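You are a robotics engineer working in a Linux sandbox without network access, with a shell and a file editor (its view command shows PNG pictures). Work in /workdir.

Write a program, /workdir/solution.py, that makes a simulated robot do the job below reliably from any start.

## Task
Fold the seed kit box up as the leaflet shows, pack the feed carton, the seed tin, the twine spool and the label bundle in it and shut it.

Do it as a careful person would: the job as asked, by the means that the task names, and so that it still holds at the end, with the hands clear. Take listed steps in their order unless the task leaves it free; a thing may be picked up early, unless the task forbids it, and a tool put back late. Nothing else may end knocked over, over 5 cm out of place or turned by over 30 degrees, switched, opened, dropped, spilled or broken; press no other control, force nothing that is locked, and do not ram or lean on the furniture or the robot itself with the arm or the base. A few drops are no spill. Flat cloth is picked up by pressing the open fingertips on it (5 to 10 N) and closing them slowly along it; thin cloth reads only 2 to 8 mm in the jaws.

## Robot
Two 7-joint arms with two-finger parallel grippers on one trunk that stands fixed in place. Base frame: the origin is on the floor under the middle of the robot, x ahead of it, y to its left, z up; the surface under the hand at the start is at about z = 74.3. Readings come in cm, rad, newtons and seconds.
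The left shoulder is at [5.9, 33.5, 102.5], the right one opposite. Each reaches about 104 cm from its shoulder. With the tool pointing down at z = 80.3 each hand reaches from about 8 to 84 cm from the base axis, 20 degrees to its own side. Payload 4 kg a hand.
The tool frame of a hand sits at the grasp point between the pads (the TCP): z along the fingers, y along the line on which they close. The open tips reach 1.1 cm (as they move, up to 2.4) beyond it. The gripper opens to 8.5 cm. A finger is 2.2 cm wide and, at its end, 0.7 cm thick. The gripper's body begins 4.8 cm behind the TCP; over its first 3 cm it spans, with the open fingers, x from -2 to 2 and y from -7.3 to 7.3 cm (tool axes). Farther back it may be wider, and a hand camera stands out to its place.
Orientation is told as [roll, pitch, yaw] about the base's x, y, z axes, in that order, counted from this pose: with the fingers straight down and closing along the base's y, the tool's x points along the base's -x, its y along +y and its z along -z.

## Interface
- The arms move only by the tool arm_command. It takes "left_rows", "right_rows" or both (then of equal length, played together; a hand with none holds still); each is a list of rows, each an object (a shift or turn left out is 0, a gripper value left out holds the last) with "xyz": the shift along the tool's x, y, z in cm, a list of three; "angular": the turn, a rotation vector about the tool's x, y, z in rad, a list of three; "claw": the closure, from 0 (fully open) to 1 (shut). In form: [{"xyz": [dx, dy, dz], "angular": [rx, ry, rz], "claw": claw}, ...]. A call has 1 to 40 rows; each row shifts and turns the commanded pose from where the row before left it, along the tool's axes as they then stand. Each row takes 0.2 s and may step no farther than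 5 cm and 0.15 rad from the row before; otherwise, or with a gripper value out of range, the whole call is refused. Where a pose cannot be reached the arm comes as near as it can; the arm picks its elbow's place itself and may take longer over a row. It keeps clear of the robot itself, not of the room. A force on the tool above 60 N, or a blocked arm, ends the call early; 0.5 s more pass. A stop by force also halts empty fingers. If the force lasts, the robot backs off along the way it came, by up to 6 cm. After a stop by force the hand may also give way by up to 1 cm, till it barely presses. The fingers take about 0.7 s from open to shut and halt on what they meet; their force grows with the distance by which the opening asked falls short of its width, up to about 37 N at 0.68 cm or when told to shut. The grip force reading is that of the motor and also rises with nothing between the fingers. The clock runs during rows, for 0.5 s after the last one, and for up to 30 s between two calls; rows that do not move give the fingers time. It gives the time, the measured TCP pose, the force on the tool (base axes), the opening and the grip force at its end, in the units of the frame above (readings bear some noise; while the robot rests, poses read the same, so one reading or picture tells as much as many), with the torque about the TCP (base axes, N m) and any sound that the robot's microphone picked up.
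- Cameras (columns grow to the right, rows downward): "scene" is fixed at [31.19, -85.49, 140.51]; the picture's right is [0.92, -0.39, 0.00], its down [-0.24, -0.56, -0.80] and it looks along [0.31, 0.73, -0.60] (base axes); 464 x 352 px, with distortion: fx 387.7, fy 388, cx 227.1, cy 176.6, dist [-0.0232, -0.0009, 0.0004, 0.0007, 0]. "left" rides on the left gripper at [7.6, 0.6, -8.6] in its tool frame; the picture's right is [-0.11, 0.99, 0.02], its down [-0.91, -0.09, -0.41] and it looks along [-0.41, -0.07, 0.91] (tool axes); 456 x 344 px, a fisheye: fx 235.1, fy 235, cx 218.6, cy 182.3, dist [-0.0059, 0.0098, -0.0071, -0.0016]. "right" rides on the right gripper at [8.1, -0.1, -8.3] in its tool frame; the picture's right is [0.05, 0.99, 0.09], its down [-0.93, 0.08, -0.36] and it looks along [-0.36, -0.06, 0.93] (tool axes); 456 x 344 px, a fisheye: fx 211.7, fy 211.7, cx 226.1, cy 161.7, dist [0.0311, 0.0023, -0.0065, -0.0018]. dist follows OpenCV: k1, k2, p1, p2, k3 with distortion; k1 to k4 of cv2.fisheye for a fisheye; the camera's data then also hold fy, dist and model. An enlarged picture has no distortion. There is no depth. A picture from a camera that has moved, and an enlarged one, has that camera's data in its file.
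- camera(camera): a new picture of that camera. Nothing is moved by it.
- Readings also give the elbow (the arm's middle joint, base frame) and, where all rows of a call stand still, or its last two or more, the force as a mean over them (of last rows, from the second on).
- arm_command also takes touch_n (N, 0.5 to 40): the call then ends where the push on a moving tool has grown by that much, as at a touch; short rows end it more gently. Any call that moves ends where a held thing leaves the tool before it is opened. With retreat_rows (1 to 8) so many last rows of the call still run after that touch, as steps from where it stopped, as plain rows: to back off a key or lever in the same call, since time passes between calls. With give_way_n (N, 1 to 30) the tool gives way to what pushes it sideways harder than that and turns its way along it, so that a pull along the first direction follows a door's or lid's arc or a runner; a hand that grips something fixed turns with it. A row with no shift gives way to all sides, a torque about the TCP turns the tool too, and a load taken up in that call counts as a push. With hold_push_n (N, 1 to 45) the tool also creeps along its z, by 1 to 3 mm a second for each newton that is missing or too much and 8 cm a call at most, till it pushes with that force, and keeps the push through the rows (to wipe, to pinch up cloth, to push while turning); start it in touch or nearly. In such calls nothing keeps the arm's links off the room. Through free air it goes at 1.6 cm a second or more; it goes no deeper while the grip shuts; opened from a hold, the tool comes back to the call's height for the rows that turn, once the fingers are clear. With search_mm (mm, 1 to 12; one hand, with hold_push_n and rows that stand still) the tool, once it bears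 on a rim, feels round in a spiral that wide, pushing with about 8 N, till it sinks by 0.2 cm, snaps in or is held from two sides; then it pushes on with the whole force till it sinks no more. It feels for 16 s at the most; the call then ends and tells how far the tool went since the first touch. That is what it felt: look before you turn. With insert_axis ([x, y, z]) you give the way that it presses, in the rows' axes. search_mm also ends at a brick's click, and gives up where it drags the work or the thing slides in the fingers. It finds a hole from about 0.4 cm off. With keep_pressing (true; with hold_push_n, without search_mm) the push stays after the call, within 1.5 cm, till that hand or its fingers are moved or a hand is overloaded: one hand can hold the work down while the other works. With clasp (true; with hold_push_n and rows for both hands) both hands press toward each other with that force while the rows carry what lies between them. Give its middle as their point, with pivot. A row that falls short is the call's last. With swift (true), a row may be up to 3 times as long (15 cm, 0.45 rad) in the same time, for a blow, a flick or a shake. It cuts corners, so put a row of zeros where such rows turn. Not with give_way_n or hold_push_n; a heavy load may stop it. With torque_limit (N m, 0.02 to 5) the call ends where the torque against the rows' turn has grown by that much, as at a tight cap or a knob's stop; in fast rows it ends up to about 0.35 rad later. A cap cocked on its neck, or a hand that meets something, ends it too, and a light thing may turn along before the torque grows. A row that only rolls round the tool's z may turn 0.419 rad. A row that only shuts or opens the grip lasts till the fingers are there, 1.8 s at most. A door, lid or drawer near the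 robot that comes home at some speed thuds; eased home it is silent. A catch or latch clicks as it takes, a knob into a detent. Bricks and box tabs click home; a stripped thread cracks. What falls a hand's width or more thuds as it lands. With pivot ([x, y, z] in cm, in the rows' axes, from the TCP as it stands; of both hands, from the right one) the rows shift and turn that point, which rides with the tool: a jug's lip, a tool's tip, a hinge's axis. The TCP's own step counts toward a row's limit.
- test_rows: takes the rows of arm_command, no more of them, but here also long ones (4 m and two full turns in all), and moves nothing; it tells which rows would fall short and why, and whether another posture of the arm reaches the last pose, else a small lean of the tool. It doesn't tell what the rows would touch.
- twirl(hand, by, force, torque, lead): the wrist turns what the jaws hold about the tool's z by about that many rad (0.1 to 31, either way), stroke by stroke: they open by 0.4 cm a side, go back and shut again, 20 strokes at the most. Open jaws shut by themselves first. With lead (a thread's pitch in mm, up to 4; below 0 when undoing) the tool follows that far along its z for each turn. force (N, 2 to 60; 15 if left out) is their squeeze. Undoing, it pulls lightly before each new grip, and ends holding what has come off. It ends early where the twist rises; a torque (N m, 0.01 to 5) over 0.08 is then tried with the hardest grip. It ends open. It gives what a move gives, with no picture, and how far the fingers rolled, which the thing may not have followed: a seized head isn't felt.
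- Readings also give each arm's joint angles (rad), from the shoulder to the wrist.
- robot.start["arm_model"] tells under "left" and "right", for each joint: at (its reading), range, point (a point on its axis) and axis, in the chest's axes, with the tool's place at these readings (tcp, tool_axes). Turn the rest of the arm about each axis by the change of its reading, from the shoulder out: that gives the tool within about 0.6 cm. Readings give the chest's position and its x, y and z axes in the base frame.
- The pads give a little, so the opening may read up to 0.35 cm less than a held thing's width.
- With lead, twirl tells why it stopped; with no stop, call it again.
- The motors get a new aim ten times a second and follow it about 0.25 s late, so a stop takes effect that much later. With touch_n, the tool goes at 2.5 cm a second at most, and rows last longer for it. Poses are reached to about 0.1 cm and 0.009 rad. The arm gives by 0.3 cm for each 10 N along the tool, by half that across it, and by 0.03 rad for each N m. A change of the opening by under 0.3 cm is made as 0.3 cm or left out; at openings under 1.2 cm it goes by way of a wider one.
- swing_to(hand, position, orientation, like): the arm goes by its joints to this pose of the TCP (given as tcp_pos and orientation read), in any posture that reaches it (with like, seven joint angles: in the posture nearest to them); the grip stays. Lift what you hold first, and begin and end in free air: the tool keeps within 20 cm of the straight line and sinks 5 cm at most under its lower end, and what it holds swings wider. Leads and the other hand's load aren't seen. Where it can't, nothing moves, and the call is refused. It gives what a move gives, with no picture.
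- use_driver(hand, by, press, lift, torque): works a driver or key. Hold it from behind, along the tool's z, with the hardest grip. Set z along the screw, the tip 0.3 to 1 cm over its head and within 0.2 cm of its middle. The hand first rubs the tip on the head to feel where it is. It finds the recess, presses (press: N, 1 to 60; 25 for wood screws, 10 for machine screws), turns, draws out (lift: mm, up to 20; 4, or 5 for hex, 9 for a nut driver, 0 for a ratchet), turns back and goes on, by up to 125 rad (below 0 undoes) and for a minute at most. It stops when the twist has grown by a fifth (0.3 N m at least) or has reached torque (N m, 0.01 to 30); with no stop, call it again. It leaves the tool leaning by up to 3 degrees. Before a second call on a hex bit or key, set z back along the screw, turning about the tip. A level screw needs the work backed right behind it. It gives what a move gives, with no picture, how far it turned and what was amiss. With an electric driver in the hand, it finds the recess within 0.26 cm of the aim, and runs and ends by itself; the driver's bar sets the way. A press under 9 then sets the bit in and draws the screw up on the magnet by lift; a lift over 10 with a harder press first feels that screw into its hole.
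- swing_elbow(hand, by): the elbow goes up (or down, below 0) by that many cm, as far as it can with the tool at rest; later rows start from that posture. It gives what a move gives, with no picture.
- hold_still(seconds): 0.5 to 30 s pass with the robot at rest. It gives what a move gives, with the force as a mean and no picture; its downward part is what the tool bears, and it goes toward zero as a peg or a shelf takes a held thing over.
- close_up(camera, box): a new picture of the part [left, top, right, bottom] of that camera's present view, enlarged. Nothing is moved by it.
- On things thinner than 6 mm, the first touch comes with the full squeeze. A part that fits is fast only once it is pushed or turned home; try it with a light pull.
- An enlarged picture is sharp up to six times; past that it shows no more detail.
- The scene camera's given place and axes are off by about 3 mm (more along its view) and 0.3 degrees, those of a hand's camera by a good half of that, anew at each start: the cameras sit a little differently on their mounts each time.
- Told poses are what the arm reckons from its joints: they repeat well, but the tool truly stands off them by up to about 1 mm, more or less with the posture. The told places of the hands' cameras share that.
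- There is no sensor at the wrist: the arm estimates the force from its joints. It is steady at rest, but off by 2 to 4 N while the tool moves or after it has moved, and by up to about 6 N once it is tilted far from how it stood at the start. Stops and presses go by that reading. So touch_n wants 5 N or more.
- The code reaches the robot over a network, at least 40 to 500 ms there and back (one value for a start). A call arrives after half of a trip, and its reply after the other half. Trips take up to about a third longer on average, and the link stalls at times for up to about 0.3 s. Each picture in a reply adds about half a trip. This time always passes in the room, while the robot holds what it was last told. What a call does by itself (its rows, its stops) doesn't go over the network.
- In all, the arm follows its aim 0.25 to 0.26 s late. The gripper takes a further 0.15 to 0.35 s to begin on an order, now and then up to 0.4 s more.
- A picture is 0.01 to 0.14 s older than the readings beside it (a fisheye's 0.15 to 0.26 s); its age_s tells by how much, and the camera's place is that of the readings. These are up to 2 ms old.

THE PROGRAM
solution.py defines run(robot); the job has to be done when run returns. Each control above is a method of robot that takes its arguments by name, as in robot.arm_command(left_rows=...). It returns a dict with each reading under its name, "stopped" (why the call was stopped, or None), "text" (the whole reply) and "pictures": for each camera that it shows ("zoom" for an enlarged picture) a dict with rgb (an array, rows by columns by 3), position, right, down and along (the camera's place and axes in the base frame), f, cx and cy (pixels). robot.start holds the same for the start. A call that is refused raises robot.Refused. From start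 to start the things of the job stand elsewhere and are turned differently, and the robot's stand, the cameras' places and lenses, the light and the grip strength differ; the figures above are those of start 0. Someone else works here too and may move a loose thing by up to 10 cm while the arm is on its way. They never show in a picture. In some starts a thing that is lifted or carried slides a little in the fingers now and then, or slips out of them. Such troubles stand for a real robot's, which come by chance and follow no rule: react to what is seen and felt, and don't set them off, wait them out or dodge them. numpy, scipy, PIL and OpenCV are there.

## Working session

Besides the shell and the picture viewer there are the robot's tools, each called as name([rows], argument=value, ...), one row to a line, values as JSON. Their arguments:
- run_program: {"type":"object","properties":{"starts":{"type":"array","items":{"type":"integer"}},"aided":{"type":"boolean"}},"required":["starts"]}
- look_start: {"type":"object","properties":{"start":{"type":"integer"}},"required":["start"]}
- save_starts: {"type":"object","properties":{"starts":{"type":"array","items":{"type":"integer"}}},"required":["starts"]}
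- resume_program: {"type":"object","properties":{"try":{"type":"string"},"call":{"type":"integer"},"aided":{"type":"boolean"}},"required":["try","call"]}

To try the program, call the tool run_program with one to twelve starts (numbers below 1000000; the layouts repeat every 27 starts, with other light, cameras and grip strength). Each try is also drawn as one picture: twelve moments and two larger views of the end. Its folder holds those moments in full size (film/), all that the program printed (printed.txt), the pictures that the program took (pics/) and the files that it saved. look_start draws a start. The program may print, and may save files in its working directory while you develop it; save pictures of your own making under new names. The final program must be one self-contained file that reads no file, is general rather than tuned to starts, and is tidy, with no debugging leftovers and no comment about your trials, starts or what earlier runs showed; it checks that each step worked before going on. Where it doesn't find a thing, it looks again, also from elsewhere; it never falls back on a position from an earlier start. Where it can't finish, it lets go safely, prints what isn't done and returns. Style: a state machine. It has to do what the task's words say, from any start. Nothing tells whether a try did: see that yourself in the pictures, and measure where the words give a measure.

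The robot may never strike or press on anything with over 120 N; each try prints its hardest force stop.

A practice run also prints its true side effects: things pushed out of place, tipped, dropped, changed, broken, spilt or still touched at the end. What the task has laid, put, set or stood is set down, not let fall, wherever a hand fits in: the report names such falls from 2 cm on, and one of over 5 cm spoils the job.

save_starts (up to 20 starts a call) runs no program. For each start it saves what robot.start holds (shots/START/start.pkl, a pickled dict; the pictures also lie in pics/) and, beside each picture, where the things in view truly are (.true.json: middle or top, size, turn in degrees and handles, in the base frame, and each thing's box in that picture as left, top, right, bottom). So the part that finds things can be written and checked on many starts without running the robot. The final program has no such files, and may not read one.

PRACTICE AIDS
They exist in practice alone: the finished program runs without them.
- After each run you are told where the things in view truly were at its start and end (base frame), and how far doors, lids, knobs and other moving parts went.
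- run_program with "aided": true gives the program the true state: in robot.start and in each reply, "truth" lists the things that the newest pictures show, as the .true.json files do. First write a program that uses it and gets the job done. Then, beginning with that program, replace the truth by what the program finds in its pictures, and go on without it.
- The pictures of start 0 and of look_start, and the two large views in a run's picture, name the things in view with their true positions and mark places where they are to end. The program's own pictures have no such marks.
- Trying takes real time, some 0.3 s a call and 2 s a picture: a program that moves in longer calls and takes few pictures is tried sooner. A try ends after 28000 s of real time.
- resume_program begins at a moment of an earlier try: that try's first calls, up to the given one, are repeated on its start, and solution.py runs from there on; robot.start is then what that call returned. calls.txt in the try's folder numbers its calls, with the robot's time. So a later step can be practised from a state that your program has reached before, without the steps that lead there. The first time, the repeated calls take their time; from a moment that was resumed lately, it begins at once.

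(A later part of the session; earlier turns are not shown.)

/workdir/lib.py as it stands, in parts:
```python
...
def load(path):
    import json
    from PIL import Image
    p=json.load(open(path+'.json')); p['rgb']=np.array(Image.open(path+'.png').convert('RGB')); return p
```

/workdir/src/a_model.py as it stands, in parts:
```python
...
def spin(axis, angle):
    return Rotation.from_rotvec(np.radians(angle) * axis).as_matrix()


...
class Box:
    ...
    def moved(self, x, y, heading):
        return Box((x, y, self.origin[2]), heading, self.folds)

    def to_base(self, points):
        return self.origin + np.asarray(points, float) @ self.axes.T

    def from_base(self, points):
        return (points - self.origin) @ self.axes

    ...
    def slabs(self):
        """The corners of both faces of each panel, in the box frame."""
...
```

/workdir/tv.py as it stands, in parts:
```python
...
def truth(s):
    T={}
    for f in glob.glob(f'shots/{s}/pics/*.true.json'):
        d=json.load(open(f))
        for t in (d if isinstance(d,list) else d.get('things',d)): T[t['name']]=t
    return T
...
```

```bash
cd /workdir && cat core.py steps.py
```

```text
import numpy as np, cv2, pickle, time
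from PIL import Image
from scipy.spatial.transform import Rotation as Rot
R0=np.diag([-1.,1.,-1.])
D=np.radians
def rpyR(o): return Rot.from_euler('xyz',o).as_matrix()@R0
def rot(ax,deg): return Rot.from_euler(ax,deg,degrees=True).as_matrix()
def project(p,X):
    d=np.asarray(X,float)-np.asarray(p['position'])
    x,y,z=d@np.asarray(p['right']),d@np.asarray(p['down']),d@np.asarray(p['along'])
    m=p.get('model'); fy=p.get('fy',p['f'])
    if m=='fisheye':
        r=np.hypot(x,y)+1e-9; t=np.arctan2(r,z); k=p['dist']
        td=t*(1+k[0]*t**2+k[1]*t**4+k[2]*t**6+k[3]*t**8); a,b=x/r*td,y/r*td
    else:
        z=np.maximum(z,1e-3); a,b=x/z,y/z
        if m=='radial':
            k1,k2,p1,p2,k3=p['dist']; r2=a*a+b*b; g=1+k1*r2+k2*r2**2+k3*r2**3
            a,b=a*g+2*p1*a*b+p2*(r2+2*a*a),b*g+p1*(r2+2*b*b)+2*p2*a*b
    return np.stack([p['f']*a+p['cx'],fy*b+p['cy']],-1)
TIP=2.4
class Abort(Exception): pass
def run(robot):
    try: main(Bot(robot))
    except Abort: pass
AB={'left side':'Ls','right side':'Rs','left front ear':'Lfe','right front ear':'Rfe','left back ear':'Lbe','right back ear':'Rbe','front wall':'F','wall top':'T','inner wall':'I','back wall':'B','lid':'Lid','lid flap':'Flap','left lid wing':'Lw','right lid wing':'Rw'}
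def heading(R):
    q=Rot.from_matrix(R@R0).as_quat(); return np.degrees(2*np.arctan2(q[2],q[3]))
class Bot:
    def __init__(s,robot):
        s.robot=robot; s.r=robot.start; s.cmd={}; s.ang={}; s.things={}; s.scene=None; s.n=0
        s.o=np.zeros(3); s.B=np.eye(3)
        s.sync(); s.note(s.r)
    def sync(s,hands=('left','right')):
        for h in hands: s.cmd[h]=(np.array(s.r[h+'_tcp_pos']),rpyR(s.r[h+'_orientation']))
    def note(s,r):
        s.ang={}
        for t in r.get('truth',[]):
            s.things[t['name']]=t
            if 'now' in t: s.ang[AB[t['name'][13:]]]=t['now']
    def true_frame(s,z=None):
        t=s.things['seed kit box']; c=np.array(t['centre']); a=t['yaw']-90
        for k in ('lid flap','lid'):
            q=s.things.get('seed kit box '+k)
            if q and AB[k] in s.ang:
                d=c-np.array(q['pivot'])
                if np.hypot(*d[:2])>12: a=np.degrees(np.arctan2(d[1],d[0])); break
        s.o=np.array([c[0],c[1],t['foot_top_z'][0] if z is None else z]); s.B=rot('z',a)
    def tip(s,h,cmd=False):
        p,R=s.cmd[h] if cmd else (np.array(s.r[h+'_tcp_pos']),rpyR(s.r[h+'_orientation']))
        return s.B.T@(p+TIP*R[:,2]-s.o)
    def ori(s,h): return s.B.T@s.cmd[h][1]
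    def force(s,h): return s.B.T@np.array(s.r[h+'_contact_force'])
    def log(s,tag):
        b=s.things.get('seed kit box'); f=lambda a,n=2:' '.join(f'{x:.{n}f}' for x in a)
        print(f"#{s.n} {tag}: L {f(s.tip('left'))} ({f(s.force('left'),0)}) R {f(s.tip('right'))} ({f(s.force('right'),0)})",
              '' if b is None else f"box {f(s.B.T@(np.array(b['centre'])-s.o),1)} y{b['yaw']:.0f} t{b['tilt']}",' '.join(f'{k}{s.ang[k]:.0f}' for k in AB.values() if k in s.ang and abs(s.ang[k])>.6 and not (k in 'Ls Rs Lfe Rfe Lbe Rbe F T I'.split() and abs(s.ang[k]-90)<1.6)),(s.r.get('stopped') or '')[:110])
    def go(s,left=None,right=None,step=3.0,turn=0.13,rest=0,test=False,**kw):
        """waypoints (tip position in box frame, orientation or None, claw or None); both lists equally long"""
        W={h:(w if isinstance(w,list) else [w]) for h,w in (('left',left),('right',right)) if w is not None}
        rows={h:[] for h in W}; cur={h:s.cmd[h] for h in W}
        for k in range(max(map(len,W.values()))):
            seg={}; n=1
            for h,w in W.items():
                q=tuple(w[min(k,len(w)-1)])+(None,None); p0,Ra=cur[h]
                Rb=Ra if q[1] is None else s.B@q[1]; t0=p0+TIP*Ra[:,2]; t1=t0 if q[0] is None else s.o+s.B@np.array(q[0],float)
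                rv=Rot.from_matrix(Ra.T@Rb).as_rotvec()
                sg=1 if h=='left' else -1; ya,yb=[(sg*heading(R)+40)%360 for R in (Ra,Rb)]
                if abs(ya-yb)>150 and (Ra@rv)[2]*sg*(yb-ya)<0: rv=rv*(1-2*np.pi/np.linalg.norm(rv))
                seg[h]=(t0,t1,Ra,rv,q[2])
                n=max(n,int(np.ceil(max(np.linalg.norm(t1-t0)/step,np.linalg.norm(rv)/turn))))
            for h,(t0,t1,Ra,rv,claw) in seg.items():
                for i in range(1,n+1):
                    R=Ra@Rot.from_rotvec(rv*i/n).as_matrix(); p=t0+(t1-t0)*i/n-TIP*R[:,2]
                    row={'xyz':(cur[h][1].T@(p-cur[h][0])).tolist(),'angular':(rv/n).tolist()}
                    if claw is not None: row['claw']=float(claw)
                    rows[h].append(row); cur[h]=(p,R)
        for h in W: rows[h]+=[{'xyz':[0,0,0]}]*rest
        N=len(rows[h])
        if test:
            t=s.robot.test_rows(**{h+'_rows':rows[h] for h in W})['text']; s.n+=1
            return N,t
        for i in range(0,N,40):
            s.r=s.robot.arm_command(**{h+'_rows':rows[h][i:i+40] for h in W},**kw); s.n+=1; s.note(s.r)
            for l in s.r['text'].split('\n'):
                if not l.startswith(('time_s','left_','right_','chest','left joints','right joints','stopped in','stops so far')): print('  TEXT',s.n,l[:260])
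            if 'out of reach' in s.r['text'] or 'short by' in s.r['text'] or (s.r['stopped'] and 'touch_n' not in kw): s.log('ABORT'); s.snap(half=30); raise Abort
            if s.r['stopped']: s.sync(); return False
        s.cmd.update(cur)
        if 'hold_push_n' in kw: s.sync(W)
        return True
    def elbow(s,h,by=40):
        s.r=s.robot.swing_elbow(hand=h,by=by); s.n+=1; s.note(s.r); print('  elbow',h,s.r[h+'_elbow'],s.r['stopped'])
    def wait(s,t): s.r=s.robot.hold_still(seconds=t); s.n+=1; s.note(s.r)
    def cam(s,c):
        r=s.robot.camera(camera=c); s.n+=1; s.note(r); return r['pictures'][c]
    def snap(s,at=(0,0,3),half=18):
        if s.scene is None: s.scene=s.robot.start['pictures'].get('scene') or s.cam('scene')
        X=s.o+s.B@np.array(at,float); q=project(s.scene,X); w=half*s.scene['f']/np.linalg.norm(X-s.scene['position'])
        r=s.robot.close_up(camera='scene',box=[int(max(0,q[0]-w)),int(max(0,q[1]-.76*w)),int(min(463,q[0]+w)),int(min(351,q[1]+.76*w))]); s.n+=1; s.note(r)
def O(yaw=0,lu=0,lv=0):
    """tool down, camera side toward +v at yaw 0; the wrist leans toward +u by lu and toward +v by lv"""
    return rot('x',-lv)@rot('y',lu)@rot('z',yaw-90)@R0
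def low(R): return abs(R[2,0])*1.05+abs(R[2,1])*.4
def shift(b,x,y,a):
    Ol,Or=O(20),O(-20); z=-.2
    b.go(left=([-15.6,13.6,8],Ol,1),right=([-15.6,-13.6,8],Or,1))
    b.go(left=([-15.6,13.6,.7],),right=([-15.6,-13.6,.7],),step=1.5)
    b.go(left=[([-15.6,13.6,z],),([-14.95,12.65,z],)],right=[([-15.6,-13.6,z],),([-14.8,-12.3,z],)],step=.4);b.log('notch')
    b.o=np.array([x,y,b.o[2]]);b.B=rot('z',a)
    b.go(left=([-14.95,12.65,z],Ol),right=([-14.8,-12.3,z],Or),step=.8,turn=.04);b.log('moved')
    b.go(left=[([-15.4,13.6,0],),([-15.4,13.6,1.5],),([-6,7,1.5],),([-6,7,0],)],step=1.5)
    b.go(right=[([-15.4,-13.6,0],),([-15.4,-13.6,8],)],left=[([-6,7,0],),([-6,7,8],)],step=1.5);b.log('off')
    if np.hypot(*(b.things['seed kit box']['centre']-b.o)[:2])>3: raise Abort
def hold(b,h,u,v,R,d=1.2):
    b.go(**{h:[([u,v,8],R,1),([u,v,.8],)]},step=2)
    b.go(**{h:([u,v,.27+low(R)-d],)},step=.4);b.log('hold')
def ear_pose(e,s,side,a,yaw0,up=0):
    rr=3.7 if e>0 else 4.3
    Q=rot('x',-s*(90-side)); Z=rot('z',-e*s*a)
    return (np.array([e*7.83,s*9.65,.2])+Q@Z@np.array([e*rr,0,2.7+up]),Q@Z@O(yaw0))
def ear(b,h,e,s,to=140,side=84,a0=0):
    if e<0: to=152
    yaw0=(90 if e*s<0 else 270) if e>0 else (-270 if e*s<0 else -90)
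    P=lambda a,up=0,side=side: ear_pose(e,s,side,a,yaw0,up)
    b.go(**{h:[P(a0,7)+(.5,),P(a0)]})
    b.go(**{h:(None,None,1)},rest=3);w=b.r[h+'_grip_width']
    b.go(**{h:[P(a) for a in np.linspace(a0,to,12)]});b.wait(7);b.log(f'ear {w}')
    b.go(**{h:[P(a) for a in np.linspace(to,.61*to,6)]});b.go(**{h:(None,None,.7)},rest=2)
    b.go(**{h:P(.6*to,7)})
def ext(w): return np.sqrt(5.715**2-(w/2-.49)**2)-3.29
def finger(P,R,w,d):
    """pose that puts the inner tip edge of the finger on side d (box frame direction) at P"""
    y=R[:,1]*np.sign(R[:,1]@d)
    return (np.array(P,float)-y*w/2+(2.4-ext(w))*R[:,2],R,1-w/8.5)
def bite_pose(s,E,tau,lam,x0,y0,w,yaw=90):
    a=np.array([0,s*np.sin(D(tau)),np.cos(D(tau))]); n=np.array([0,s*np.cos(D(tau)),-np.sin(D(tau))])
    return (np.array(E,float)-y0*a-x0*n,O(yaw,lam,s*tau),1-w/8.5)
def wall_pose(s,vh,th,lam,r=3.3,u=0,zh=.4,yaw=90):
    return (np.array([u,vh+s*r*np.cos(D(th)),zh+r*np.sin(D(th))]),O(yaw,lam,s*(90-th)))
def far_side4(b,ve,phi=14):
    H=O(-180,-25); vp=14.2; tau=31; lam=30
    E=[0,ve+.3-(ve+14.97)*np.cos(D(phi)),(ve+14.97)*np.sin(D(phi))]
    P=bite_pose(-1,E,tau,lam,1.1,1.7,8.5)
    b.go(left=[([10,7,12],),([10,-10,12],P[1],0),(P[0]+[0,0,3],),P],right=[([-15,0,8],),([-8,vp,8],H),([-3,vp,3],),([-3,vp,.8],)])
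    b.go(right=([-3,vp,.27+low(H)-(vp-1-ve)*np.tan(D(phi))-.1],),step=.3);b.log('tilt')
    b.go(left=(None,None,1-1.5/8.5),rest=3)
    b.go(right=[([-3,vp,5],),([-22,vp,12],)])
    b.go(left=(None,None,1),rest=3);b.log('shut')
    b.go(left=[wall_pose(-1,-9.65,th,lam) for th in np.linspace(60,147,8)],step=1);b.wait(11);b.log('over')
    b.go(left=[wall_pose(-1,-9.65,th,lam) for th in np.linspace(130,80,6)],step=1);b.log('back')
    b.go(left=(None,None,.6),rest=2);b.go(left=wall_pose(-1,-9.65,80,lam,r=11));b.log('rel')
def near_side4(b,goal):
    tau=42; lam=0
    P=bite_pose(1,[0,14.97,0],tau,lam,1.6,2.3,8.5)
    b.go(left=[(P[0]+[4,0,10],P[1],0),(P[0]+[0,0,9],),P])
    hold(b,'right',-3,-1,O(-180,-25),.6)
    b.go(left=(None,None,1-3.2/8.5),rest=3)
    b.go(left=wall_pose(1,9.65,48,lam,2.6,zh=.2),step=.5);b.log('up')
    b.go(left=(None,None,1),rest=3);b.log('shut');print(b.r['left_grip_width'],b.r['left_grasp_force'],b.r['right_grip_width'],b.r['right_grasp_force'])
    b.go(right=[([-3,-1,8],),([-20,0,12],)])
    b.go(left=[wall_pose(1,9.65,th,lam,2.6) for th in np.linspace(50,134,8)],step=1);b.wait(9);b.log('over')
    b.go(left=[wall_pose(1,9.65,th,lam,2.6) for th in np.linspace(130,80,6)],step=1);b.log('back')
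    b.o=np.array([goal[0],goal[1],b.o[2]]);b.B=rot('z',goal[2])
    b.go(left=wall_pose(1,9.65,80,lam,2.6),step=.8,turn=.04)
    b.go(left=(None,None,.6),rest=2);b.go(left=wall_pose(1,9.65,80,lam,r=11));b.log('rel')
def ears(b):
    b.go(left=([14,5,10],None,1))
    hold(b,'right',-6,0,O(180,-35),.5)
    ear(b,'left',1,-1);ear(b,'left',1,1)
    b.go(right=[([-5,0,8],),([-14,3,9],)])
    hold(b,'left',6,0,O(180,35),.5)
    ear(b,'right',-1,-1);ear(b,'right',-1,1)
    b.go(left=[([5,0,8],),([14,3,9],)])
    b.snap((0,0,0),18);b.log('free')
def pitched(P,a,u0=-8.16):
    Q=rot('y',-a); c=np.array([u0,0,0]); return (c+Q@(np.array(P[0])-c),Q@P[1])
def edge_pose(u,z,lam,e,v=0,yaw=270):
    """closed tip, flat side along v; e=-1: its -u edge at (u,z), e=+1: its +u edge"""
    return ([u-e*1.05*np.cos(D(lam)),v,z+e*1.05*np.sin(D(lam))],O(yaw,lam))
def dirv(a): return np.array([np.cos(D(a)),0,np.sin(D(a))])
def chain(F,T,I,r): return np.array([8.16,0,.135])+5.3*dirv(F)+.69*dirv(F+T)+r*dirv(F+T+I)
G=lambda th,r=2.8,zh=.15: wall_pose(1,9.65,th,-22,r,-2,zh)
def roll(b):
    R=O(270,28); V=-3.0
    b.go(right=[([-8,10,12],G(80)[1],.5),G(80,9),G(80)],left=[([24,0,10],R,1),([24,0,5],),([22,0,4],)])
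    b.go(right=(None,None,1),rest=3)
    b.go(right=[G(90),pitched(G(90,zh=.4),14)],turn=.06)
    b.go(left=edge_pose(17.8,2.0,28,-1,V),step=1.5)
    b.go(right=G(90,zh=-.4),turn=.05)
    W=[edge_pose(u,z,28,-1,V) for u,z in ((16.2,4.6),(14.2,6.7),(12.4,8),(10.3,8.9))]
    for F,T,I,r in ((86,6,6,3.4),(91,16,12,4.0),(91,30,12,4.5)):
        S=F+T+I; W.append((chain(F,T,I,r)+[0,V,0]+dirv(S-90)*(.135+1.05*abs(np.sin(D(S-140)))),O(270,40)))
    for F,T,I in ((91,48,12),(86,55,12),(86,70,12),(86,80,16),(88,82,30),(89,84,45),(90,84,62)):
        S=F+T+I; p=chain(F,T,I,3.7)+.135*dirv(S-90)
        P=edge_pose(p[0],p[2],np.interp(S,[150,240],[40,5]),1,V); W.append((P[0],rot('x',np.interp(S,[150,220],[0,15]))@P[1]))
    b.go(left=W,step=.5,turn=.06);b.log('held')
    b.go(right=(None,None,.7),rest=3);b.log('open')
def latch(b):
    Q=O(-180,0,35)
    b.go(right=[G(88,10),([-8,20,13],O(90,-10,30)),([-6,22,13],Q,1-5/8.5),([6.3,12.5,13.2],),([6.3,4.8,2.2],)],step=1.5);b.log('astride');b.snap((8,0,3),14)
    b.go(right=([7.6,4.8,2.2],None,1),step=.3,rest=3);b.log('shut');print(b.r['right_grip_width'],b.r['right_grasp_force'])
    b.go(left=[([3,-4,9],),([22,-4,12],)],step=1.5);b.log('off')
    b.go(right=(None,None,.7),rest=3);b.go(right=([7.6,10,10],),step=1.5);b.log('off');b.snap((8,0,3),14)
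V=np.array([0,1.,0])
def aim(w,y,cam):
    z=-np.array(w,float)/np.linalg.norm(w); x=np.cross(y,z); x*=np.sign(x@cam)/np.linalg.norm(x)
    return np.column_stack([x,np.cross(z,x),z])
def lidf(B,L=0):
    return np.array([-8.16,0,.135])+5.31*dirv(180-B),dirv(180-B-L),dirv(90-B-L)
def lid_push(B,L,r,lean,gap=0,v=0):
    H,er,n=lidf(B,L); R=O(90,-lean)
    return (H+r*er+v*V-n*(.135+gap+1.05*abs(n@R[:,0])),R)
FW=([7.82,0,2.6],O(180))
def carry(b,x,y,a):
    b.o=np.array([x,y,b.o[2]]);b.B=rot('z',a);b.go(left=FW,step=.8,turn=.05)
def back_up(b):
    b.go(left=[([7.8,0,9],O(180),.6),FW],right=[([-25,10,16],None,1),([-42,0,16],O(90,-40))])
    b.go(left=(None,None,1),rest=4);print(b.r['left_grip_width'])
    b.go(left=[pitched(FW,-a,8.3) for a in (13,26,40)]);b.log('pitched')
    P=lambda p,B,r,lean,gap: (pitched(lid_push(B,0,r,lean+p,gap),-p,8.3))
    b.go(right=[P(40,0,22,70,7),P(40,0,13,72,2.5)]);b.log('under');b.snap((-10,0,10),30)
    b.go(left=[pitched(FW,-a,8.3) for a in (30,20,10,0)],right=[P(a,54-1.35*a,13,70,0) for a in (30,20,10,0)],step=1.5);b.log('down')
    b.go(right=[lid_push(B,L,13,l) for B,L,l in ((66,0,60),(78,3,50),(90,6,40))],step=1.5);b.wait(8);b.log('up')
    b.go(right=[lid_push(70,0,13,55),lid_push(54,0,13,65,2),lid_push(54,0,22,55,4)],step=1.5);b.log('off')
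def wing_pose(s,om,B=53,lam=58,up=0,c=1):
    H,er,n=lidf(B); ed=np.cos(D(om))*s*V+np.sin(D(om))*n; w=np.cos(D(lam))*ed+np.sin(D(lam))*er
    return (H+11.8*er+s*9.21*V+3.4*ed+up*w,aim(w,np.cross(er,ed),c*ed))
def wing(b,s,to=152,c=1,lam=60):
    P=lambda om,up=0,B=37: wing_pose(s,om,B,up=up,c=c,lam=lam)
    b.go(right=[P(0,7)+(.2,),P(0)]);b.go(right=(None,None,1),rest=4);b.log(f"pinch {b.r['right_grip_width']}")
    b.go(right=[P(a,0,np.interp(a,[0,90],[37,52])) for a in np.linspace(0,to,12)]);b.wait(9);print(b.r['right_grip_width']);b.cam('right');b.log("over")
    b.go(right=[P(a,0,np.interp(a,[92,to],[42,52])) for a in np.linspace(to,92,6)]);b.go(right=(None,None,.7),rest=2);b.go(right=P(90,8,42));b.cam('right');b.log('wing')
def flap_pose(ph,B=37,lam=35,up=0):
    H,er,n=lidf(B); ef=dirv(180-B-ph); w=np.cos(D(lam))*ef+np.sin(D(lam))*V
    return (H+15.28*er+2*V+2.4*ef+up*w,aim(w,np.cross(V,ef),-V))
def flap(b,to=100):
    b.go(right=[flap_pose(0,up=8)+(.2,),flap_pose(0)]);b.go(right=(None,None,1),rest=4);b.log(f"pinch {b.r['right_grip_width']}")
    b.go(right=[flap_pose(a) for a in np.linspace(0,to,9)]);b.wait(6);b.cam('right');b.log("over")
    b.go(right=[flap_pose(a) for a in np.linspace(to,60,5)]);b.go(right=(None,None,.6),rest=2);b.go(right=flap_pose(60,up=8));b.cam('right');b.log('flap')
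def flap_push(L,ph,d=2.7,gap=0):
    H,er,n=lidf(89,L); R=O(180,25)
    return finger(H+15.28*er+d*dirv(91-L-ph)+(.135+gap)*dirv(181-L-ph),R,4.8,[1,0,0])
def close(b):
    R=O(180,50)
    b.go(left=[([7.8,0,9],),([7.8,0,8],R,1),([7.7,0,6.4],)],right=[([-36,5,24],O(90,-45),1),lid_push(36,0,19,70,3),lid_push(36,0,13,70,1.5)])
    b.go(left=([7.7,0,5.2],),step=.4);b.log('hold')
    b.go(right=[lid_push(*a) for a in ((55,0,13,65),(75,3,13,55),(90,8,12,45),(90,30,10,35))],step=1.2)
    b.go(right=[lid_push(*a) for a in ((90,42,8.5,30),(90,52,7.5,27),(90,61,7,25))],step=.6);b.cam('left');b.log('60')
    b.go(left=[([9,0,6.8],),([13,0,8],),([12,0,16],),([7,0,16],O(180,25),1-4.8/8.5),flap_push(60,58,gap=1.5),flap_push(61,64)],step=1.5)
    b.go(right=[lid_push(90,61,4,25,1),([-11,0,7.5],),edge_pose(-9.6,4,-25,1,0,90),edge_pose(-8.1,4,-25,1,0,90)],step=1.2);b.cam('left');b.log('stop')
    b.go(left=[flap_push(61,p) for p in (70,80,90,106)],step=.5);b.cam('left');b.log('flap')
    b.go(left=[flap_push(L,106) for L in (68,77)],step=.6);b.cam('left');b.log('in');b.snap()
    b.go(left=[finger([2.9,0,z],O(180,l),4.8,[-1,0,0]) for z,l in ((6.8,12),(5.4,-3))],step=.4,turn=.06,rest=3);b.cam('left');b.log('down');b.wait(6)
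    b.go(left=[([5,0,9],),([5,0,8],None,1)],step=1.5,rest=3);b.cam('left');b.log('off')
    b.go(left=([5.5,0,4.8],),step=.5,rest=4);b.cam('left');b.log('press');b.wait(3)
    b.go(left=([14,0,18],),right=[([-12,0,4],),([-16,0,18],)]);b.cam('left');b.log('free');b.wait(20);b.cam('left');b.log('later');b.snap()
```

```bash
cd /workdir && cat tv.py kin.py lib.py mont.py exp.py && ls v | head -50 && ls runs | tail -15 && ls shots/0 shots/0/pics && cat shots/0/pics/*left*.true.json | head -c 3000
```

```text
import pickle,json,glob,time,sys
for f in sorted(glob.glob('src/[ab]_*.py')): exec(open(f).read())
def truth(s):
    T={}
    for f in glob.glob(f'shots/{s}/pics/*.true.json'):
        d=json.load(open(f))
        for t in (d if isinstance(d,list) else d.get('things',d)): T[t['name']]=t
    return T
def views_of(st):
    vs=[View(h,st['pictures'][h],np.array(st[h+'_tcp_pos']),Rotation.from_euler('xyz',st[h+'_orientation']).as_matrix()@np.diag([-1,1,-1]),st[h+'_grip_width']) for h in HANDS]
    for v in vs: v.tones=learn_tones([v],74)
    return vs
if __name__=='__main__':
  tiles=[];R={}
  for s in range(20):
    st=pickle.load(open(f'shots/{s}/start.pkl','rb'));T=truth(s)['seed kit box'];t0=time.time()
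    vs=views_of(st)
    b=search_box(vs,Box((54,0,74),90,{}),range(0,360,4),20);b,q=fit_box(vs,b,free_height=True)
    b2,q2=fit_box(vs,Box((*b.origin[:2],T['centre'][2]-.135),b.heading,{}))
    e=find_table_edge(vs,b2);R[s]=(b2.origin,b2.heading,e)
    print(s,np.round(b.origin-T['centre']+[0,0,.135],2),round(wrap(b.heading+90-T['yaw']),1),round(q,2),'|',np.round((b2.origin-T['centre'])[:2],2),round(q2,2),'edge',e.round(2),round(time.time()-t0,1))
    for v in vs[:1] if s%2 else vs[1:]:
        im=v.picture['rgb'].copy();im[np.isnan(v.colours[...,0])]//=2
        y=np.arange(-60,60,2.)
        for p in v.project(np.c_[np.polyval(e,y),y,0*y+b2.origin[2]])[0]: cv2.circle(im,tuple(int(a+.5) for a in p),1,(255,0,0),-1)
        tiles.append(cv2.resize(im,(342,258),interpolation=cv2.INTER_AREA))
  cv2.imwrite('v/m.png',np.vstack([np.hstack(tiles[i:i+5]) for i in range(0,20,5)])[...,::-1]);pickle.dump(R,open('v/layouts.pkl','wb'))
import numpy as np
from scipy.spatial.transform import Rotation as Rot
def posture(h,p,R,sw=0):
    S=np.array([5.9,33.5 if h=='left' else -33.5,102.5]); W=p-31*R[:,2]; d=np.linalg.norm(W-S); e=(W-S)/d
    dd=min(d,73.49); a=(42.1**2-31.4**2+dd*dd)/(2*dd); hh=np.sqrt(max(0,42.1**2-a*a))
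    up=np.array([0,0,1.])-e*e[2]; up/=np.linalg.norm(up); E=S+a*e+hh*(up*np.cos(sw)+np.cross(e,up)*np.sin(sw))
    f=(W-E)/np.linalg.norm(W-E); z=R[:,2]; q6=np.degrees(np.arccos(f@z)); a6=-np.cross(f,z)
    q7=np.degrees(np.arctan2(np.cross(a6,R[:,1])@-z,a6@R[:,1]))
    return d,q6,q7
def show(h,P,x=50,y=3,a=90,z=74):
    B=Rot.from_euler('z',a,degrees=True).as_matrix(); R=B@P[1]; p=np.array([x,y,z])+B@np.array(P[0])-2.4*R[:,2]
    return '%.0f/%.0f/%.0f'%posture(h,p,R)
import numpy as np, cv2
from scipy.spatial.transform import Rotation as Rot
R0=np.diag([-1.,1.,-1.])
def rpyR(o): return Rot.from_euler('xyz',o).as_matrix()@R0
def project(p,X):
    d=np.asarray(X,float)-np.asarray(p['position'])
    x,y,z=d@np.asarray(p['right']),d@np.asarray(p['down']),d@np.asarray(p['along'])
    m=p.get('model'); fy=p.get('fy',p['f'])
    if m=='fisheye':
        r=np.hypot(x,y)+1e-9; t=np.arctan2(r,z); k=p['dist']
        td=t*(1+k[0]*t**2+k[1]*t**4+k[2]*t**6+k[3]*t**8); a,b=x/r*td,y/r*td
    else:
        z=np.maximum(z,1e-3); a,b=x/z,y/z
        if m=='radial':
            k1,k2,p1,p2,k3=p['dist']; r2=a*a+b*b; g=1+k1*r2+k2*r2**2+k3*r2**3
            a,b=a*g+2*p1*a*b+p2*(r2+2*a*a),b*g+p1*(r2+2*b*b)+2*p2*a*b
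    return np.stack([p['f']*a+p['cx'],fy*b+p['cy']],-1)
def load(path):
    import json
    from PIL import Image
    p=json.load(open(path+'.json')); p['rgb']=np.array(Image.open(path+'.png').convert('RGB')); return p
import sys,glob
from PIL import Image,ImageDraw
# usage: mont.py out cols scale files...
out,cols,sc=sys.argv[1],int(sys.argv[2]),float(sys.argv[3]); fs=sys.argv[4:]
w,h=int(464*sc),int(352*sc)
W=Image.new('RGB',(w*cols,h*((len(fs)+cols-1)//cols)))
for i,f in enumerate(fs):
    im=Image.open(f).convert('RGB'); k=min(w/im.width,h/im.height); im=im.resize((int(im.width*k),int(im.height*k)),Image.LANCZOS)
    ImageDraw.Draw(im).text((3,3),f.split('/')[-1],fill=(255,0,0))
    W.paste(im,((i%cols)*w,(i//cols)*h))
W.save(out)
def main(b):
    b.cam('scene');b.true_frame()
    b.go(left=(None,None,.6),rest=2)
    close(b)
all.png
layouts.pkl
leaf.png
m.png
s0.png
s1.png
top.png
032_start17
033_start17
034_start17
035_start17
036_start17
037_start0
037_start13
037_start3
037_start44
038_start17
039_start17
040_start17
041_start17
042_start17
043_start17
shots/0:
pics
start.pkl

shots/0/pics:
000_left.json
000_left.png
000_left.true.json
000_right.json
000_right.png
000_right.true.json
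000_scene.json
000_scene.png
000_scene.true.json
{"time_s": 0.0, "things": [{"name": "seed kit box", "centre": [60.5, -6.5, 74.4], "size": [19.3, 16.3, 0.3], "yaw": 146.0, "tilt": 0, "foot_top_z": [74.3, 74.6], "box": [66, 126, 158, 242]}, {"name": "feed carton", "centre": [52.5, 31.5, 75.3], "size": [7.3, 4.7, 2.0], "yaw": -43.0, "tilt": 0, "foot_top_z": [74.3, 76.3], "box": [284, 102, 339, 159]}, {"name": "seed kit box inside", "top": [60.4, -6.7, 74.6], "size": [16.6, 12.6], "yaw": 146.0}, {"name": "seed tin", "centre": [56.7, 21.2, 75.2], "size": [5.5, 5.5, 1.9], "yaw": 175.0, "tilt": 0, "foot_top_z": [74.3, 76.2], "box": [233, 144, 267, 178]}, {"name": "twine spool", "centre": [71.7, -52.6, 75.4], "size": [4.6, 4.6, 2.2], "yaw": 172.0, "tilt": 0, "foot_top_z": [74.3, 76.4], "box": [-7, 228, 8, 247]}, {"name": "label bundle", "centre": [72.0, -32.6, 75.1], "size": [9.9, 1.8, 1.6], "yaw": -11.0, "tilt": 0, "foot_top_z": [74.3, 75.9], "box": [29, 222, 48, 258]}, {"name": "seed kit box left lid wing", "centre": [58.0, -30.6, 74.4], "handles": [[58.7, -32.6, 74.4]], "moves": "turns", "axis": [-0.55, -0.83, 0.0], "pivot": [56.5, -29.2, 74.4], "now": 0.0, "shut_open": [90.0, 0.0], "box": [6, 171, 45, 205]}, {"name": "seed kit box lid", "centre": [48.8, -24.1, 74.4], "moves": "turns", "axis": [-0.83, 0.55, 0.0], "pivot": [53.0, -17.8, 74.4], "now": 0.0, "shut_open": [90.0, 0.0], "box": [3, 84, 64, 200]}, {"name": "seed kit box lid flap", "centre": [43.4, -32.3, 74.4], "handles": [[42.5, -33.6, 74.4]], "moves": "turns", "axis": [-0.83, 0.55, 0.0], "pivot": [44.6, -30.5, 74.4], "now": 0.0, "shut_open": [90.0, 0.0], "box": [-9, 96, 13, 170]}, {"name": "seed kit box left back ear", "centre": [64.8, -22.3, 74.4], "handles": [[62.7, -23.6, 74.4]], "moves": "turns", "axis": [-0.83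, 0.55, 0.0], "pivot": [66.5, -19.9, 74.4], "now": 0.0, "shut_open": [90.0, 0.0], "box": [44, 202, 66, 229]}, {"name": "seed kit box back wall", "centre": [54.5, -15.6, 74.4], "moves": "turns", "axis": [-0.83, 0.55, 0.0], "pivot": [56.0, -13.3, 74.4], "now": -0.0, "shut_open": [90.0, 0.0], "box": [46, 118, 81, 213]}, {"name": "seed kit box right front ear", "centre": [56.2, 9.2, 74.4], "handles": [[57.8, 10.9, 74.4]], "moves": "turns", "axis": [0.83, -0.55, 0.0], "pivot": [54.5, 6.8, 74.4], "now": -0.0, "shut_open": [90.0, 0.0], "box": [156, 143, 197, 182]}, {"name": "seed kit box right lid wing", "centre": [39.3, -18.2, 74.4], "handles": [[37.2, -18.3, 74.4]], "moves": "turns", "axis": [0.55, 0.83, 0.0], "pivot": [41.1, -19.1, 74.4], "now": 0.0, "shut_open": [90.0, 0.0], "box": [7, 68, 65, 131]}, {"name": "seed kit box right side", "centre": [50.2, 0.3, 74.4], "moves": "turns", "axis": [0.55, 0.83, 0.0], "pivot": [52.5, -1.2, 74.4], "now": 0.0, "shut_open": [90.0, 0.0], "box": [79, 98, 169, 171]}, {"name": "seed kit box left side", "centre": [70.8, -13.4, 74.4], "moves": "turns", "axis": [-0.55, -0.83, 0.0], "pivot": [68.5, -11.9, 74.4], "now": 0.0, "shut_open": [90.0, 0.0], "box": [63, 213, 117, 254]}, {"name": "seed kit box r
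```

View /workdir/start0/pics/000_scene.png

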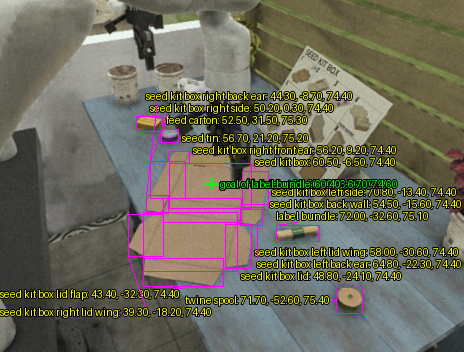

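```bash
cd /workdir && cat > lay.py <<'EOF'
from tv import *
R=pickle.load(open('v/layouts.pkl','rb'))
tiles=[]
for s in range(20):
    T=truth(s);o,h,e=R[s];b=Box(o,h,{})
    im=np.full((240,420,3),255,np.uint8)
    P=lambda p:(int(210-3*p[1]),int(240-3*(p[0]-15)))
    cv2.line(im,P((np.polyval(e,-70),-70)),P((np.polyval(e,70),70)),(0,0,0))
    for sl in b.slabs().values(): cv2.fillPoly(im,[np.array([P(p) for p in b.to_base(sl[0])])],(150,190,220))
    a=np.degrees(np.arctan2(1,e[0]));m=b.mirror
    g=b.moved(min(49.5,np.polyval(e,3*m)+7.5),3*m,a if m>0 else a-180)
    for sl in g.slabs().values(): cv2.polylines(im,[np.array([P(p) for p in g.to_base(sl[0])])],1,(255,0,0))
    txt=[]
    for n,t in T.items():
        if n.startswith('seed kit box') or 'size' not in t: continue
        c=t.get('centre',t.get('top'))
        q=[np.array(c)+spin(Z,t.get('yaw',0))@np.array([i*t['size'][0]/2,j*t['size'][1]/2,0]) for i,j in((1,1),(1,-1),(-1,-1),(-1,1))]
        col={'feed carton':(0,160,255),'seed tin':(200,0,150),'twine spool':(0,70,140),'label bundle':(0,160,0)}.get(n)
        if col: cv2.fillPoly(im,[np.array([P(p) for p in q])],col); txt.append(f"{n[:6]}{b.from_base(np.array(c))[:2].round(0)}")
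        else: cv2.polylines(im,[np.array([P(p) for p in q])],1,(0,0,255));cv2.putText(im,n[:12],P(c),0,.35,(0,0,200))
    cv2.putText(im,str(s),(3,235),0,.6,(0,0,0));cv2.rectangle(im,(0,0),(419,239),(0,0,0))
    tiles.append(im);print(s,o.round(0),round(h),e.round(2),*txt)
cv2.imwrite('v/m.png',np.vstack([np.hstack(tiles[i:i+4]) for i in range(0,20,4)]))
EOF
python3 lay.py
```

```text
0 [60. -7. 74.] 56 [-0.09 38.3 ] feed c[28. 28.] seed t[21. 18.] twine [-32. -35.] label [-15. -24.]
1 [56.  8. 74.] 97 [ 0.06 32.6 ] feed c[29. -5.] seed t[-47.   1.] twine [31.  7.] label [-38.  16.]
2 [49. -6. 74.] 124 [-2.00e-02  3.48e+01] feed c[-47.  24.] seed t[ 31. -18.] twine [ 20. -36.] label [-35.  15.]
3 [60. -9. 75.] 47 [ 0.07 40.3 ] feed c[33. 21.] seed t[-28. -21.] twine [17. 25.] label [ -8. -29.]
4 [53. -1. 74.] 111 [ 0.05 38.7 ] feed c[-40.   6.] seed t[ 28. -18.] twine [ 15. -25.] label [-48.  17.]
5 [41.  0. 75.] 76 [-0.08 25.3 ] feed c[-34. -31.] seed t[ 28. -21.] twine [38.  6.] label [-33. -11.]
6 [52. -2. 74.] 102 [ 0.05 42.3 ] feed c[-48.   8.] seed t[ 21. -11.] twine [32.  4.] label [-41.  21.]
7 [52. -7. 73.] 290 [ 0.  36.9] feed c[39. -6.] seed t[20. 18.] twine [-40. -12.] label [-26. -26.]
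8 [47. -5. 74.] 71 [ 0.03 29.8 ] feed c[ -9. -23.] seed t[28. 18.] twine [23. -2.] label [-42. -10.]
9 [58. -5. 73.] 88 [ 0.05 42.9 ] feed c[ 39. -10.] seed t[-51.  -1.] twine [ 26. -18.] label [-38. -18.]
10 [45. -2. 73.] 92 [ 0.05 32.2 ] feed c[-44. -15.] seed t[ 32. -24.] twine [-47.  12.] label [27. -5.]
11 [56.  3. 73.] 128 [-0.04 35.4 ] feed c[-42.  20.] seed t[30. -9.] twine [ 14. -22.] label [-34.  27.]
12 [65.  4. 75.] 75 [-2.00e-02  4.34e+01] feed c[-38. -12.] seed t[-41.   0.] twine [24. 13.] label [27. -8.]
13 [54. -5. 75.] 58 [ 0.04 35.6 ] feed c[19. 17.] seed t[38.  6.] twine [-28. -22.] label [-38. -32.]
14 [63. -3. 73.] 80 [2.00e-02 4.37e+01] feed c[36. -1.] seed t[-39.   3.] twine [25. 15.] label [-46. -14.]
15 [61.  1. 73.] 96 [-3.00e-02  3.99e+01] feed c[41.  5.] seed t[-41.  -8.] twine [48.  2.] label [-42.  16.]
16 [52.  4. 73.] 113 [-0.07 30.3 ] feed c[39. -5.] seed t[-38.  26.] twine [27.  1.] label [-26.  24.]
17 [60.  4. 74.] 73 [ 0.1 39.6] feed c[26. -3.] seed t[25. 20.] twine [-20. -18.] label [-42.   1.]
18 [53.  4. 75.] 39 [ 0.08 37.9 ] feed c[-22. -31.] seed t[-11. -40.] twine [12. 25.] label [25. 28.]
19 [45. 10. 74.] 112 [-2.00e-02  3.17e+01] feed c[-37. -14.] seed t[ 25. -17.] twine [ 16. -32.] label [-43.  14.]
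```

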